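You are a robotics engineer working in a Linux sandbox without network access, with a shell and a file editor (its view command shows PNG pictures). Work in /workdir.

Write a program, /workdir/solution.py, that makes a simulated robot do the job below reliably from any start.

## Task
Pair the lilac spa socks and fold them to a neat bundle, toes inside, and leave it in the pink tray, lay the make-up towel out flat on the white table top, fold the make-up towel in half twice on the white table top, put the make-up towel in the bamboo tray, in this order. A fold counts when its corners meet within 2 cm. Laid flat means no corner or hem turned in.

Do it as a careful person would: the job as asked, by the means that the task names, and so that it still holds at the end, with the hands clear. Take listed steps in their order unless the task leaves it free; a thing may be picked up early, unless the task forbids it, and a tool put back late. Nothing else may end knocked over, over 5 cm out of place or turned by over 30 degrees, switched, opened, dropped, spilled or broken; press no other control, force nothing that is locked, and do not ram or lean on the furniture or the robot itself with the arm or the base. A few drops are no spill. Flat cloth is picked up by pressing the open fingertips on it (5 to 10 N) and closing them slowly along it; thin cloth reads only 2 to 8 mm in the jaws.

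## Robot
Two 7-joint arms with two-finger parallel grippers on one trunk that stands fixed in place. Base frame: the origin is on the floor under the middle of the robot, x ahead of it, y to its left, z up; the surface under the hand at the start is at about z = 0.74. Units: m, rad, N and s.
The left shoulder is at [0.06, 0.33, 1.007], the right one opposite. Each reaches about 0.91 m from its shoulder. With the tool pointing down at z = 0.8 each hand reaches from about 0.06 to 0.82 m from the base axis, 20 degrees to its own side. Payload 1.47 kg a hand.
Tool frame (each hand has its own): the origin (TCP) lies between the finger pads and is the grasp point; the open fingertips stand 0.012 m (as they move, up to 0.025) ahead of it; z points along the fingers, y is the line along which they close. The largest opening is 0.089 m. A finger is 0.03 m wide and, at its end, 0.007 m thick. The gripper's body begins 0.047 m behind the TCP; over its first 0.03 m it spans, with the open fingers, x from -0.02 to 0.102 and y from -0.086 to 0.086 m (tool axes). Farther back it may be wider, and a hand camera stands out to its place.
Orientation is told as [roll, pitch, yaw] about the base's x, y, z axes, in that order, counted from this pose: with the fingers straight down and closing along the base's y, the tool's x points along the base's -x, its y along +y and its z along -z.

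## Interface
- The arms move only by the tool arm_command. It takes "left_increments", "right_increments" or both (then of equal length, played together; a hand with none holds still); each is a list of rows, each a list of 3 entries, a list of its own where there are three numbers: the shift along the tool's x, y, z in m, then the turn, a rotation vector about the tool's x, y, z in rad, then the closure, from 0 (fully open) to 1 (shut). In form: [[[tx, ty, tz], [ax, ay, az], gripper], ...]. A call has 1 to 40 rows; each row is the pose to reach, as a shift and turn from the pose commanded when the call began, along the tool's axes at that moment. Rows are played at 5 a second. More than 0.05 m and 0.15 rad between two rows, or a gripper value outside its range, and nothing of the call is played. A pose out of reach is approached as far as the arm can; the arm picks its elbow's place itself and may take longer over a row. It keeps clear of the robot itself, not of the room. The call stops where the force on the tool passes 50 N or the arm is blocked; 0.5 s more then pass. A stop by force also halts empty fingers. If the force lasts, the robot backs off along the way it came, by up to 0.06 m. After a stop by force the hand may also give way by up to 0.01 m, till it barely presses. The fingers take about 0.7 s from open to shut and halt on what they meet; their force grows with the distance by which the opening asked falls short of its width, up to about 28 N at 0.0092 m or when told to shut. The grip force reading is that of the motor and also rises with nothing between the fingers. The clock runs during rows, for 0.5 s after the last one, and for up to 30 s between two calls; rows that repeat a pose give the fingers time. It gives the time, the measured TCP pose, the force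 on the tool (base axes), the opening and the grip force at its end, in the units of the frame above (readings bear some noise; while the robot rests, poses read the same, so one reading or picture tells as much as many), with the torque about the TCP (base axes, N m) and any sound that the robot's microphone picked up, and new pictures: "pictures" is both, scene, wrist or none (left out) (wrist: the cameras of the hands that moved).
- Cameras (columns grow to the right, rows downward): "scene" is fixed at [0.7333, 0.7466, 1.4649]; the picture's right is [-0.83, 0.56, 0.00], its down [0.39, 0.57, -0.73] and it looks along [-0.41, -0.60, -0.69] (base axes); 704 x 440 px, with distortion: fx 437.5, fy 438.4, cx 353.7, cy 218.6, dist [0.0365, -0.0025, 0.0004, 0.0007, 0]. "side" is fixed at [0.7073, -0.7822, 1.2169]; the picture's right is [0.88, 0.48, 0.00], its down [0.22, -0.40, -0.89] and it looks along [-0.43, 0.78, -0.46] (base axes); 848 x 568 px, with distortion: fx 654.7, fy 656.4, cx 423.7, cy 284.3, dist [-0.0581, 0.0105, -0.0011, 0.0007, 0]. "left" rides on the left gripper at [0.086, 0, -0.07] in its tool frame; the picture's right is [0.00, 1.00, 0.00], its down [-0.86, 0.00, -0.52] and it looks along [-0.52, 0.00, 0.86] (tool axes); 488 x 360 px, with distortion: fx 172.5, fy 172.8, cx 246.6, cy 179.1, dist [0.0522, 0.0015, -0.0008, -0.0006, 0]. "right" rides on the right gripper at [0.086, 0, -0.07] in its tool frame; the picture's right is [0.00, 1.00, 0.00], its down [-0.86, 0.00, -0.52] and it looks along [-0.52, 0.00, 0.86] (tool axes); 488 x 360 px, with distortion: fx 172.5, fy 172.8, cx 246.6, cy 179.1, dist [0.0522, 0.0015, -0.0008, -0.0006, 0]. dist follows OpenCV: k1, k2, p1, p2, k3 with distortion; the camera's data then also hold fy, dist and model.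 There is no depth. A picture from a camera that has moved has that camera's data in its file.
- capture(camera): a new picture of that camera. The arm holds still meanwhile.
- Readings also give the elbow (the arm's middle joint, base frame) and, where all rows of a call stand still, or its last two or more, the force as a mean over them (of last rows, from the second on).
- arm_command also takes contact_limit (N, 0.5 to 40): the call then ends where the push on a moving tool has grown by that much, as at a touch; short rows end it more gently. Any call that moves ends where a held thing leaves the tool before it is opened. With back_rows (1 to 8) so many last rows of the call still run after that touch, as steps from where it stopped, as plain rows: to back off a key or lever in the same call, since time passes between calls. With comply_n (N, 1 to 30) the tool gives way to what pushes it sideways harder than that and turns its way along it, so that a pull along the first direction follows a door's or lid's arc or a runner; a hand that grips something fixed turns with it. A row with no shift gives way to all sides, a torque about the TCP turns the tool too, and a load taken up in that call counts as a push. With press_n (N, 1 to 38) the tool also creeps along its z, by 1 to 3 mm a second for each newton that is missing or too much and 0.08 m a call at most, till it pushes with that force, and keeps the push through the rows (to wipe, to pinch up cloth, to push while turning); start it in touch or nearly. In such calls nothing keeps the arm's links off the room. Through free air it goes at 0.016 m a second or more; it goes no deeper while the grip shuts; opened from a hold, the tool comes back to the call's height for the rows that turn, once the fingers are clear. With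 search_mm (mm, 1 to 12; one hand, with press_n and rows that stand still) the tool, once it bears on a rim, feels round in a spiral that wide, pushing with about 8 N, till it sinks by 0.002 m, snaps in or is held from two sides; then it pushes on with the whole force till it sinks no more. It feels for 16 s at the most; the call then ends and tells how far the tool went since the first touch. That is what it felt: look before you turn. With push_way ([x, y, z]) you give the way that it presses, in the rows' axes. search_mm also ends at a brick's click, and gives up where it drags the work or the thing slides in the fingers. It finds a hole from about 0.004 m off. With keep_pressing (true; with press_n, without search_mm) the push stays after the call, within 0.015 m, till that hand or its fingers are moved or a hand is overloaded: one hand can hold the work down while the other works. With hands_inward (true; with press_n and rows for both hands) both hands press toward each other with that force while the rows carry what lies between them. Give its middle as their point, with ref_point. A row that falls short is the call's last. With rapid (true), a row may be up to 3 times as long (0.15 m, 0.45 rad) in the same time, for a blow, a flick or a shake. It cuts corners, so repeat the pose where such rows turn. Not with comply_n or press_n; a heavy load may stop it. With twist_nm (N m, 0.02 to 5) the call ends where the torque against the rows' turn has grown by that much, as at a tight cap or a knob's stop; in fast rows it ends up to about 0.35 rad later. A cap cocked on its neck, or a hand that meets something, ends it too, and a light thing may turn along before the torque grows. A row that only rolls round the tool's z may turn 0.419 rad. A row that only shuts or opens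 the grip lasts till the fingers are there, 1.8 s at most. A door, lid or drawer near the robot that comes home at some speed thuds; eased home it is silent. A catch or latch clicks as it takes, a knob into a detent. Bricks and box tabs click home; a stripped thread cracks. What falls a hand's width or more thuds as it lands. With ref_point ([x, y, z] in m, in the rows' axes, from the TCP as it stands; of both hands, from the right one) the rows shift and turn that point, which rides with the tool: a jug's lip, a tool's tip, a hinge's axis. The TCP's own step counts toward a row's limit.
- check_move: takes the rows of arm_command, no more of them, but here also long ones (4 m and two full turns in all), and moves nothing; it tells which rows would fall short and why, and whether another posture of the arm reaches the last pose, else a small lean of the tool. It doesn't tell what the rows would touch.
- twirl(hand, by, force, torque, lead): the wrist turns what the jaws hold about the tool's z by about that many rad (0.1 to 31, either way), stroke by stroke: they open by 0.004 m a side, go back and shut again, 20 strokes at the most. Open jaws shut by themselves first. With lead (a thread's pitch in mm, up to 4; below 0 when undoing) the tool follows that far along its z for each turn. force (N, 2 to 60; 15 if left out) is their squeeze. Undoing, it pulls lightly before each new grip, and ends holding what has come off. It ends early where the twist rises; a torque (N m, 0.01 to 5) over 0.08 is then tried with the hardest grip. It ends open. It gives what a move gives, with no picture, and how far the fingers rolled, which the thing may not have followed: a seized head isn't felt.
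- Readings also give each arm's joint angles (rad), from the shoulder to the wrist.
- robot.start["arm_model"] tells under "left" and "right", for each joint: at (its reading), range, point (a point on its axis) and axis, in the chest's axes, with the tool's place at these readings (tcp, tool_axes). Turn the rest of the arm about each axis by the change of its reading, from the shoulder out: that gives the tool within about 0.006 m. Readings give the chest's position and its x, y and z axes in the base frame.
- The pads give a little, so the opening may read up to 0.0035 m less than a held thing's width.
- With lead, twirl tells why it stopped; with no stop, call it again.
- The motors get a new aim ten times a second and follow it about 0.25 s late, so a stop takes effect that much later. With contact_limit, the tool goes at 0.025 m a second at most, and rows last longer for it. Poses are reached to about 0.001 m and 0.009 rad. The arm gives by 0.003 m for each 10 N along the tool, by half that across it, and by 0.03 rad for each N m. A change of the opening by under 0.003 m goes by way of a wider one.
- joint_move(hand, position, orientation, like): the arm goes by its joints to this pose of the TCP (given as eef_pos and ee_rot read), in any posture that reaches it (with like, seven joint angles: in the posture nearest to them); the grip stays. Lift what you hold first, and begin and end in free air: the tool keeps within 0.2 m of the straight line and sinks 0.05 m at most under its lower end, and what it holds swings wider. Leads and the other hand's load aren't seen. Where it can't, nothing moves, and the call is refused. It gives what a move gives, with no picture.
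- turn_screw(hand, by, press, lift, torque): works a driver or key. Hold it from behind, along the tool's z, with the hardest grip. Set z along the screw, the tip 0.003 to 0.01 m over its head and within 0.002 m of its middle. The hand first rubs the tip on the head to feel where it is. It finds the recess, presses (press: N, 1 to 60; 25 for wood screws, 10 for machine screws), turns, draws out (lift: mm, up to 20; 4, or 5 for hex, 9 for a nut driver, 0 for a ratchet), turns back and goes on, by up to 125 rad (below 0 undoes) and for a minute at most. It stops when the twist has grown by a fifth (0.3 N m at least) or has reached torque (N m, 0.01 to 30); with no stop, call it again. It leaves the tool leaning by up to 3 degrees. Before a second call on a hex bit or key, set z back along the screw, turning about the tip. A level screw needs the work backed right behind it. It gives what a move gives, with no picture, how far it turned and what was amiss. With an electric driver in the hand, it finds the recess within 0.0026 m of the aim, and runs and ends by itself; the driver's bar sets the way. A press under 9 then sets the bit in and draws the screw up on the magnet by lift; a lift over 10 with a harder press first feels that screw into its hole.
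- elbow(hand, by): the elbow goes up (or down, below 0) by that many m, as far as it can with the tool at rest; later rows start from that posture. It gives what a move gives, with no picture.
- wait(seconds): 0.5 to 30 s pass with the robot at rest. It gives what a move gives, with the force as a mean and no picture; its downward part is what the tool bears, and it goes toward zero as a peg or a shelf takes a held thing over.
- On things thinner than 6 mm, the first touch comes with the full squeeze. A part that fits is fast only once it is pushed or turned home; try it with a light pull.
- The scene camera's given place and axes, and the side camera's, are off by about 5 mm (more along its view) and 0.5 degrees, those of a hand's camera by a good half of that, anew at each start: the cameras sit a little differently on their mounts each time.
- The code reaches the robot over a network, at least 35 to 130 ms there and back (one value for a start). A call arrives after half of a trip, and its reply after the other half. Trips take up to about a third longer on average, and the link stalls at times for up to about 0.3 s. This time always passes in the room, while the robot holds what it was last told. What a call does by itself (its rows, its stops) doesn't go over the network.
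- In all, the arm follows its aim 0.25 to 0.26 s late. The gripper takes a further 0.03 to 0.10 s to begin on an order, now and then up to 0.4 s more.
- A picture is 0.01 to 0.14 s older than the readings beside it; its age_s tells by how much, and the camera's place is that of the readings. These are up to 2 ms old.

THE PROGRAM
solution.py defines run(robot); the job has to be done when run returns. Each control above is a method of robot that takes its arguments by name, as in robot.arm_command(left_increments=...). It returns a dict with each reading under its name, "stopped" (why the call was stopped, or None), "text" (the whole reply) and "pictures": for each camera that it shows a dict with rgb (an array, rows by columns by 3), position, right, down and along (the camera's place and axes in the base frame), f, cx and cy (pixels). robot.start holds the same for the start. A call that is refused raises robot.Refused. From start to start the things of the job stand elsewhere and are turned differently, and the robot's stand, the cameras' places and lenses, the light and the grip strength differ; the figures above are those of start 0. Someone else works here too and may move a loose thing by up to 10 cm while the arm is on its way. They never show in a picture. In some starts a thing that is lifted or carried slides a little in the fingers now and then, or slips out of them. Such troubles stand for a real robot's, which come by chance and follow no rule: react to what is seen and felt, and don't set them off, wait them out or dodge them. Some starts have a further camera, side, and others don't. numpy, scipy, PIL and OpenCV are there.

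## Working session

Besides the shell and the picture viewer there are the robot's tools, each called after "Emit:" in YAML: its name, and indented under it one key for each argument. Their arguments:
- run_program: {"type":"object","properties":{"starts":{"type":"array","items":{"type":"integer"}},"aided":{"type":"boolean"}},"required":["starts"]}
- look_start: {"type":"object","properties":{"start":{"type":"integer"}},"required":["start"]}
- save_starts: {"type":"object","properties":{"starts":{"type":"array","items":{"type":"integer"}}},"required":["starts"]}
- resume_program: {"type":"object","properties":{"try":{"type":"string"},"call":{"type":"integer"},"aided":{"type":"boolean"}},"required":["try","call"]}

Start 0 reads:
time: 0.0
left_eef_pos: [0.4539, 0.0905, 1.0338]
left_ee_rot: [0.0, 0.0, 0.0]
left_force: [0.3, -0.3, 0.5]
left_ft_torque: [0.02, -0.01, 0.04]
left_width: 0.0891
left_gripper_force: 0.1
left_joint angles: [0.501, -0.061, 0.044, 1.916, 0.003, 1.286, -2.597]
left_elbow: [0.0848, 0.3117, 1.3035]
right_eef_pos: [0.4165, -0.2019, 1.0204]
right_ee_rot: [0.0, 0.0, 0.0]
right_force: [0.6, 0.6, -0.6]
right_ft_torque: [-0.01, 0.01, -0.02]
right_width: 0.0885
right_gripper_force: 0.1
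right_joint angles: [1.393, -0.559, -0.85, 2.206, -0.421, 1.347, -2.417]
right_elbow: [0.0769, -0.4596, 1.2733]
chest position: [-0.0, -0.0, 1.007]
chest axes: [[1.0, 0.0004, 0.0], [-0.0004, 1.0, 0.0], [0.0, 0.0, 1.0]]
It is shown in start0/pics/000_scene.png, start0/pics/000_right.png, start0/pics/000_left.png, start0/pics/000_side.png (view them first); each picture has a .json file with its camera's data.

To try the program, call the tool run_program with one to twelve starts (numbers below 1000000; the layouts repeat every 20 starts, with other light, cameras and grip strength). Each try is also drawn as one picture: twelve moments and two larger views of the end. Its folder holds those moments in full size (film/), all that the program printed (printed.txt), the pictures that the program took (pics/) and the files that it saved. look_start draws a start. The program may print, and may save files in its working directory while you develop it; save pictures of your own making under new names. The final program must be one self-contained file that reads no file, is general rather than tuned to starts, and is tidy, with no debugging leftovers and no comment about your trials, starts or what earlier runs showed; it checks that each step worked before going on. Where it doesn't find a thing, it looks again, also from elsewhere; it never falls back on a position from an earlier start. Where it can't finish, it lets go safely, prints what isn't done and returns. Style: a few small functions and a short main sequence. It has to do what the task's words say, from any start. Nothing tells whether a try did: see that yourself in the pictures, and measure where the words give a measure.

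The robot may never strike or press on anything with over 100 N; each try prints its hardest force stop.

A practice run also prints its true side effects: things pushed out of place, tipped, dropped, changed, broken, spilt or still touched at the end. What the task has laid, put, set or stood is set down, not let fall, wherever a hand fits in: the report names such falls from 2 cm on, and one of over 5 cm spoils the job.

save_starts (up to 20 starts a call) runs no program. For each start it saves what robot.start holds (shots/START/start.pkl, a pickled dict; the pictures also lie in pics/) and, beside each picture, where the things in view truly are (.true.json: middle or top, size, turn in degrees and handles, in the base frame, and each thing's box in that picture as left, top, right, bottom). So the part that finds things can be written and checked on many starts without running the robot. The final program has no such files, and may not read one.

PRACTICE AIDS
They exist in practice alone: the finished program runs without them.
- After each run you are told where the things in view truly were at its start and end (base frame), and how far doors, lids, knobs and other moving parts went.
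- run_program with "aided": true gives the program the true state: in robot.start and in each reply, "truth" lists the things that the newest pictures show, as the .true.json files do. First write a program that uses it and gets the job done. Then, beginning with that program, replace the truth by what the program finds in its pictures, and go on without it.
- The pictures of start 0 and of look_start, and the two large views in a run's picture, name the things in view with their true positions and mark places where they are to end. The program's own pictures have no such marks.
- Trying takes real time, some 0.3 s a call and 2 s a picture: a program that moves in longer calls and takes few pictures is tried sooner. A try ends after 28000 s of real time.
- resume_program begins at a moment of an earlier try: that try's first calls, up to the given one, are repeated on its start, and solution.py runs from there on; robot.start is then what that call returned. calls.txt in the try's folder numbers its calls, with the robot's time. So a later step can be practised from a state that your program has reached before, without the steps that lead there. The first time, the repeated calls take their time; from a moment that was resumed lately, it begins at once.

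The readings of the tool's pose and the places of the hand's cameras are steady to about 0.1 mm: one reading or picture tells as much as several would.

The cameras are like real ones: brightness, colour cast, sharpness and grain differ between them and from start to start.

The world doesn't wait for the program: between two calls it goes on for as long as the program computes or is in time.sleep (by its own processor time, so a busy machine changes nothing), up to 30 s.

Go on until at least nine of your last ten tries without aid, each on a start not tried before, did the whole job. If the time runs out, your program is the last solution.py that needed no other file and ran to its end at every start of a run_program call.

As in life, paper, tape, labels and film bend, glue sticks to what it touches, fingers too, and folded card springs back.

```bash
cd /workdir; ls -laR . | head -50; for f in start0/pics/*.json; do echo $f; cat $f; echo; done; nproc; free -g; python3 -V; pip list 2>/dev/null
```

```text
.:
total 16
drwxr-xr-x  4 agent agent 4096 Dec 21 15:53 .
drwxr-xr-x 22 root  root  4096 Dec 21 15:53 ..
drwxr-xr-x  2 agent agent 4096 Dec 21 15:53 pics
drwxr-xr-x  3 agent agent 4096 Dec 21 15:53 start0

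./pics:
total 8
drwxr-xr-x 2 agent agent 4096 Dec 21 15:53 .
drwxr-xr-x 4 agent agent 4096 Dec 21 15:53 ..

./start0:
total 12
drwxr-xr-x 3 agent agent 4096 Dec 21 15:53 .
drwxr-xr-x 4 agent agent 4096 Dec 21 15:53 ..
drwxr-xr-x 2 agent agent 4096 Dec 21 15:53 pics

./start0/pics:
total 1376
drwxr-xr-x 2 agent agent   4096 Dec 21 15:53 .
drwxr-xr-x 3 agent agent   4096 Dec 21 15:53 ..
-rw-r--r-- 1 agent agent    274 Jan  1  1970 000_left.json
-rw-r--r-- 1 agent agent 218953 Jan  1  1970 000_left.png
-rw-r--r-- 1 agent agent    272 Jan  1  1970 000_right.json
-rw-r--r-- 1 agent agent 207713 Jan  1  1970 000_right.png
-rw-r--r-- 1 agent agent    276 Jan  1  1970 000_scene.json
-rw-r--r-- 1 agent agent 412498 Jan  1  1970 000_scene.png
-rw-r--r-- 1 agent agent    274 Jan  1  1970 000_side.json
-rw-r--r-- 1 agent agent 538062 Jan  1  1970 000_side.png
start0/pics/000_left.json
{"position": [0.3671, 0.0904, 1.1031], "right": [-0.0012, 1.0, 0.0005], "down": [0.8557, 0.0009, 0.5174], "along": [0.5174, 0.0011, -0.8557], "f": 172.5, "cx": 246.6, "cy": 179.1, "fy": 172.8, "dist": [0.0522, 0.0015, -0.0008, -0.0006, 0], "model": "radial", "age_s": 0.049}
start0/pics/000_right.json
{"position": [0.3305, -0.2021, 1.092], "right": [-0.0013, 1.0, 0.0005], "down": [0.8554, 0.0009, 0.518], "along": [0.518, 0.0011, -0.8554], "f": 172.5, "cx": 246.6, "cy": 179.1, "fy": 172.8, "dist": [0.0522, 0.0015, -0.0008, -0.0006, 0], "model": "radial", "age_s": 0.041}
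start0/pics/000_scene.json
{"position": [0.7333, 0.7466, 1.4649], "right": [-0.8277, 0.5612, 0.0], "down": [0.3859, 0.5691, -0.7261], "along": [-0.4075, -0.6009, -0.6876], "f": 437.5, "cx": 353.7, "cy": 218.6, "fy": 438.4, "dist": [0.0365, -0.0025, 0.0004, 0.0007, 0], "model": "radial", "age_s": 0.038}
start0/pics/000_side.json
{"position": [0.7073, -0.7822, 1.2169], "right": [0.877, 0.4804, 0.0], "down": [0.219, -0.3998, -0.8901], "along": [-0.4276, 0.7806, -0.4558], "f": 654.7, "cx": 423.7, "cy": 284.3, "fy": 656.4, "dist": [-0.0581, 0.0105, -0.0011, 0.0007, 0], "model": "radial", "age_s": 0.05}
2
               total        used        free      shared  buff/cache   available
Mem:               3           0           3           0           0           3
Swap:              0           0           0
Python 3.13.15
```

View /workdir/start0/pics/000_scene.png

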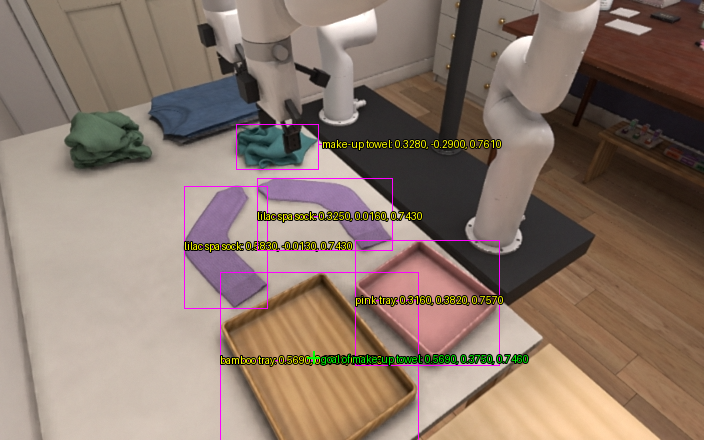

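View /workdir/start0/pics/000_side.png

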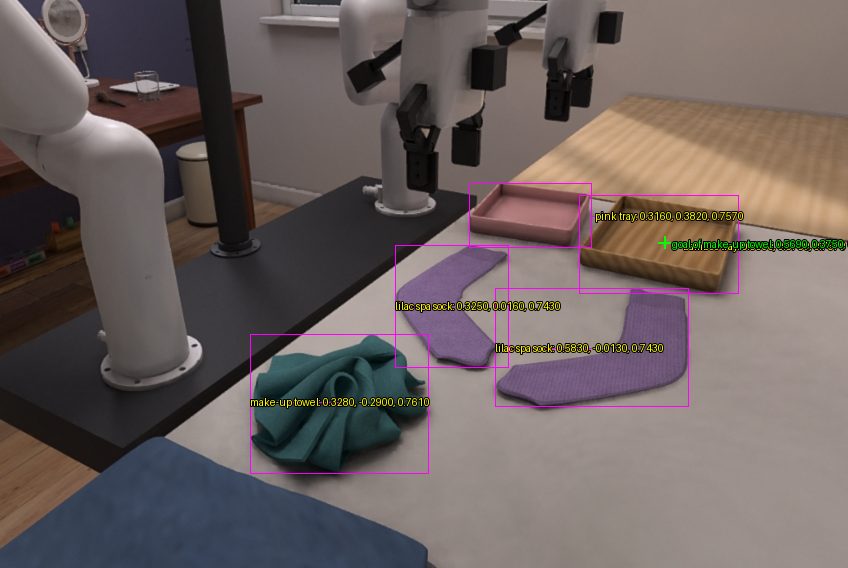

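View /workdir/start0/pics/000_left.png

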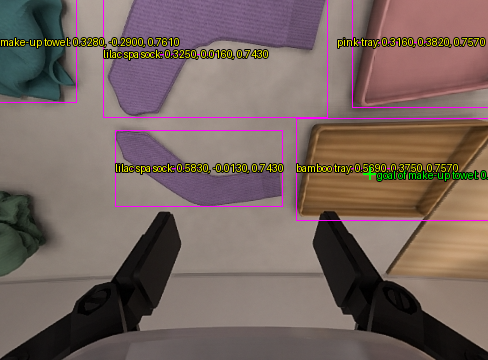

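View /workdir/start0/pics/000_right.png

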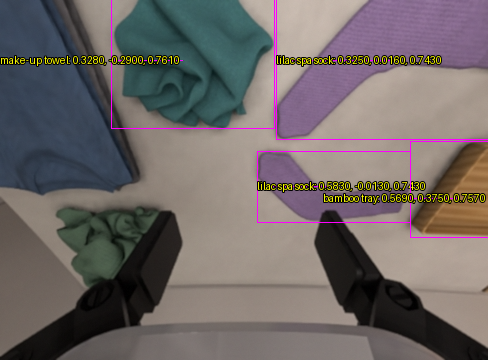

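Emit:
save_starts:
  starts: [0,1,2,3,4,5,6,7,8,9,10,11,12,13,14,15,16,17,18,19]

```text
shots/0: start.pkl, pics/000_scene.true.json, pics/000_right.true.json, pics/000_left.true.json, pics/000_side.true.json
shots/1: start.pkl, pics/000_scene.true.json, pics/000_right.true.json, pics/000_left.true.json, pics/000_side.true.json
shots/2: start.pkl, pics/000_scene.true.json, pics/000_right.true.json, pics/000_left.true.json, pics/000_side.true.json
shots/3: start.pkl, pics/000_scene.true.json, pics/000_right.true.json, pics/000_left.true.json, pics/000_side.true.json
shots/4: start.pkl, pics/000_scene.true.json, pics/000_right.true.json, pics/000_left.true.json, pics/000_side.true.json
shots/5: start.pkl, pics/000_scene.true.json, pics/000_right.true.json, pics/000_left.true.json, pics/000_side.true.json
shots/6: start.pkl, pics/000_scene.true.json, pics/000_right.true.json, pics/000_left.true.json, pics/000_side.true.json
shots/7: start.pkl, pics/000_scene.true.json, pics/000_right.true.json, pics/000_left.true.json, pics/000_side.true.json
shots/8: start.pkl, pics/000_scene.true.json, pics/000_right.true.json, pics/000_left.true.json, pics/000_side.true.json
shots/9: start.pkl, pics/000_scene.true.json, pics/000_right.true.json, pics/000_left.true.json, pics/000_side.true.json
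shots/10: start.pkl, pics/000_scene.true.json, pics/000_right.true.json, pics/000_left.true.json, pics/000_side.true.json
shots/11: start.pkl, pics/000_scene.true.json, pics/000_right.true.json, pics/000_left.true.json, pics/000_side.true.json
shots/12: start.pkl, pics/000_scene.true.json, pics/000_right.true.json, pics/000_left.true.json, pics/000_side.true.json
shots/13: start.pkl, pics/000_scene.true.json, pics/000_right.true.json, pics/000_left.true.json, pics/000_side.true.json
shots/14: start.pkl, pics/000_scene.true.json, pics/000_right.true.json, pics/000_left.true.json, pics/000_side.true.json
shots/15: start.pkl, pics/000_scene.true.json, pics/000_right.true.json, pics/000_left.true.json, pics/000_side.true.json
shots/16: start.pkl, pics/000_scene.true.json, pics/000_right.true.json, pics/000_left.true.json, pics/000_side.true.json
shots/17: start.pkl, pics/000_scene.true.json, pics/000_right.true.json, pics/000_left.true.json, pics/000_side.true.json
shots/18: start.pkl, pics/000_scene.true.json, pics/000_right.true.json, pics/000_left.true.json, pics/000_side.true.json
shots/19: start.pkl, pics/000_scene.true.json, pics/000_right.true.json, pics/000_left.true.json, pics/000_side.true.json
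```

```bash
cd /workdir; ls -R shots/0; cat shots/0/pics/000_scene.true.json; echo; python3 -c "
import pickle,numpy as np
d=pickle.load(open('shots/0/start.pkl','rb'))
for k,v in d.items():
    if k=='pictures':
        for c,p in v.items(): print(c,{a:(b.shape if hasattr(b,'shape') and b.ndim>1 else b) for a,b in p.items()})
    else: print(k,repr(v))
"; python3 -c "
import numpy, scipy, cv2, PIL; print(numpy.__version__, scipy.__version__, cv2.__version__, PIL.__version__)
import importlib
for m in ['matplotlib','sklearn','skimage','torch','numba','mujoco']:
    try: importlib.import_module(m); print(m,'ok')
    except Exception as e: print(m,'no')
"; which gcc g++ cc
```

```text
shots/0:
pics
start.pkl

shots/0/pics:
000_left.json
000_left.png
000_left.true.json
000_right.json
000_right.png
000_right.true.json
000_scene.json
000_scene.png
000_scene.true.json
000_side.json
000_side.png
000_side.true.json
{"time_s": 0.0, "things": [{"name": "pink tray", "top": [0.316, 0.382, 0.746], "size": [0.201, 0.181], "yaw": -83.0}, {"name": "lilac spa sock", "centre": [0.583, -0.013, 0.743], "corners": [[0.473, -0.167, 0.746], [0.533, -0.179, 0.745], [0.64, 0.181, 0.742], [0.56, 0.167, 0.745]], "top_z": 0.75, "box": [184, 186, 267, 308]}, {"name": "lilac spa sock", "centre": [0.325, 0.016, 0.743], "corners": [[0.261, 0.208, 0.742], [0.382, -0.148, 0.745], [0.442, -0.133, 0.746], [0.341, 0.197, 0.745]], "top_z": 0.75, "box": [257, 178, 392, 250]}, {"name": "make-up towel", "centre": [0.328, -0.29, 0.761], "corners": [[0.19, -0.246, 0.743], [0.366, -0.405, 0.768], [0.416, -0.3, 0.748], [0.297, -0.163, 0.752]], "top_z": 0.804, "box": [236, 124, 318, 169]}, {"name": "white table top", "top": [0.584, -0.1, 0.74], "size": [1.33, 0.79], "yaw": -90.0}, {"name": "bamboo tray", "top": [0.569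, 0.375, 0.746], "size": [0.291, 0.211], "yaw": -90.0}, {"name": "bamboo tray", "centre": [0.569, 0.375, 0.757], "size": [0.305, 0.225, 0.035], "yaw": -90.0, "tilt": 0, "foot_top_z": [0.74, 0.775], "box": [220, 272, 418, 443]}, {"name": "pink tray", "centre": [0.316, 0.382, 0.757], "size": [0.215, 0.195, 0.035], "yaw": -83.0, "tilt": 0, "foot_top_z": [0.74, 0.775], "box": [355, 240, 499, 365]}]}
stopped None
text 'time: 0.0\nleft_eef_pos: [0.4539, 0.0905, 1.0338]\nleft_ee_rot: [0.0, 0.0, 0.0]\nleft_force: [0.3, -0.3, 0.5]\nleft_ft_torque: [0.02, -0.01, 0.04]\nleft_width: 0.0891\nleft_gripper_force: 0.1\nleft_joint angles: [0.501, -0.061, 0.044, 1.916, 0.003, 1.286, -2.597]\nleft_elbow: [0.0848, 0.3117, 1.3035]\nright_eef_pos: [0.4165, -0.2019, 1.0204]\nright_ee_rot: [0.0, 0.0, 0.0]\nright_force: [0.6, 0.6, -0.6]\nright_ft_torque: [-0.01, 0.01, -0.02]\nright_width: 0.0885\nright_gripper_force: 0.1\nright_joint angles: [1.393, -0.559, -0.85, 2.206, -0.421, 1.347, -2.417]\nright_elbow: [0.0769, -0.4596, 1.2733]\nchest position: [-0.0, -0.0, 1.007]\nchest axes: [[1.0, 0.0004, 0.0], [-0.0004, 1.0, 0.0], [0.0, 0.0, 1.0]]'
time 0.0
left_eef_pos [0.4539, 0.0905, 1.0338]
left_ee_rot [0.0, 0.0, 0.0]
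left_force [0.3, -0.3, 0.5]
left_ft_torque [0.02, -0.01, 0.04]
left_width 0.0891
left_gripper_force 0.1
left_joint angles [0.501, -0.061, 0.044, 1.916, 0.003, 1.286, -2.597]
left_elbow [0.0848, 0.3117, 1.3035]
right_eef_pos [0.4165, -0.2019, 1.0204]
right_ee_rot [0.0, 0.0, 0.0]
right_force [0.6, 0.6, -0.6]
right_ft_torque [-0.01, 0.01, -0.02]
right_width 0.0885
right_gripper_force 0.1
right_joint angles [1.393, -0.559, -0.85, 2.206, -0.421, 1.347, -2.417]
right_elbow [0.0769, -0.4596, 1.2733]
chest position [-0.0, -0.0, 1.007]
chest axes [[1.0, 0.0004, 0.0], [-0.0004, 1.0, 0.0], [0.0, 0.0, 1.0]]
scene {'position': array([0.7333, 0.7466, 1.4649]), 'right': array([-0.8277,  0.5612,  0.    ]), 'down': array([ 0.3859,  0.5691, -0.7261]), 'along': array([-0.4075, -0.6009, -0.6876]), 'f': 437.5, 'cx': 353.7, 'cy': 218.6, 'fy': 438.4, 'dist': array([ 0.0365, -0.0025,  0.0004,  0.0007,  0.    ]), 'model': 'radial', 'age_s': 0.038, 'rgb': (440, 704, 3)}
right {'position': array([ 0.3305, -0.2021,  1.092 ]), 'right': array([-1.3e-03,  1.0e+00,  5.0e-04]), 'down': array([0.8554, 0.0009, 0.518 ]), 'along': array([ 0.518 ,  0.0011, -0.8554]), 'f': 172.5, 'cx': 246.6, 'cy': 179.1, 'fy': 172.8, 'dist': array([ 0.0522,  0.0015, -0.0008, -0.0006,  0.    ]), 'model': 'radial', 'age_s': 0.041, 'rgb': (360, 488, 3)}
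left {'position': array([0.3671, 0.0904, 1.1031]), 'right': array([-1.2e-03,  1.0e+00,  5.0e-04]), 'down': array([0.8557, 0.0009, 0.5174]), 'along': array([ 0.5174,  0.0011, -0.8557]), 'f': 172.5, 'cx': 246.6, 'cy': 179.1, 'fy': 172.8, 'dist': array([ 0.0522,  0.0015, -0.0008, -0.0006,  0.    ]), 'model': 'radial', 'age_s': 0.049, 'rgb': (360, 488, 3)}
side {'position': array([ 0.7073, -0.7822,  1.2169]), 'right': array([0.877 , 0.4804, 0.    ]), 'down': array([ 0.219 , -0.3998, -0.8901]), 'along': array([-0.4276,  0.7806, -0.4558]), 'f': 654.7, 'cx': 423.7, 'cy': 284.3, 'fy': 656.4, 'dist': array([-0.0581,  0.0105, -0.0011,  0.0007,  0.    ]), 'model': 'radial', 'age_s': 0.05, 'rgb': (568, 848, 3)}
arm_model {'left': {'at': [0.50143, -0.06074, 0.04398, 1.91655, 0.00262, 1.28578, -2.5967], 'range': [[-3.05433, 3.05433], [-2.02458, 2.05949], [-3.05433, 3.05433], [-0.05236, 3.15905], [-3.05433, 3.05433], [-1.65806, 3.10669], [-3.05433, 3.05433]], 'point': [[0.06, 0.33, 0.0], [0.06, 0.33, 0.0], [0.0444, 0.3385, 0.2925], [0.0892, 0.3114, 0.2956], [0.3889, 0.1296, 0.2737], [0.3889, 0.1296, 0.2737], [0.4539, 0.0903, 0.1767]], 'axis': [[0.0, 0.0, -1.0], [0.4806, 0.8769, 0.0], [0.0532, -0.0292, -0.9982], [0.5186, 0.855, 0.0027], [-0.8209, 0.497, 0.2812], [0.518, 0.8554, 0.0001], [0.0, -0.0001, 1.0]], 'slides': [False, False, False, False, False, False, False], 'tcp': [0.4539, 0.0903, 0.0269], 'tool_axes': [[-1.0, -0.0004, 0.0], [-0.0004, 1.0, 0.0001], [0.0, 0.0001, -1.0]]}, 'right': {'at': [1.39365, -0.55781, -0.84928, 2.20522, -0.41993, 1.34739, -2.41711], 'range': [[-3.05433, 3.05433], [-2.02458, 2.05949], [-3.05433, 3.05433], [-0.05236, 3.15905], [-3.05433, 3.05433], [-1.65806, 3.10669], [-3.05433, 3.05433]], 'point': [[0.06, -0.33, 0.0], [0.06, -0.33, 0.0], [0.0327, -0.4827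, 0.2486], [0.0767, -0.4606, 0.2669], [0.3594, -0.2525, 0.2602], [0.3594, -0.2525, 0.2602], [0.4163, -0.2021, 0.1632]], 'axis': [[0.0, 0.0, 1.0], [-0.9843, 0.1762, 0.0], [-0.0933, -0.521, 0.8484], [-0.5379, 0.7435, 0.3974], [0.7301, 0.6465, -0.2214], [-0.663, 0.7486, -0.0002], [0.0003, 0.0, -1.0]], 'slides': [False, False, False, False, False, False, False], 'tcp': [0.4163, -0.2021, 0.0134], 'tool_axes': [[-1.0, -0.0004, -0.0003], [-0.0004, 1.0, 0.0], [0.0003, 0.0, -1.0]]}}
2.3.5 1.16.1 4.12.0 12.3.0
matplotlib no
sklearn no
skimage no
torch no
numba no
mujoco okwhich: no gcc in (/usr/local/sbin:/usr/local/bin:/usr/sbin:/usr/bin:/sbin:/bin)
which: no g++ in (/usr/local/sbin:/usr/local/bin:/usr/sbin:/usr/bin:/sbin:/bin)
which: no cc in (/usr/local/sbin:/usr/local/bin:/usr/sbin:/usr/bin:/sbin:/bin)
```

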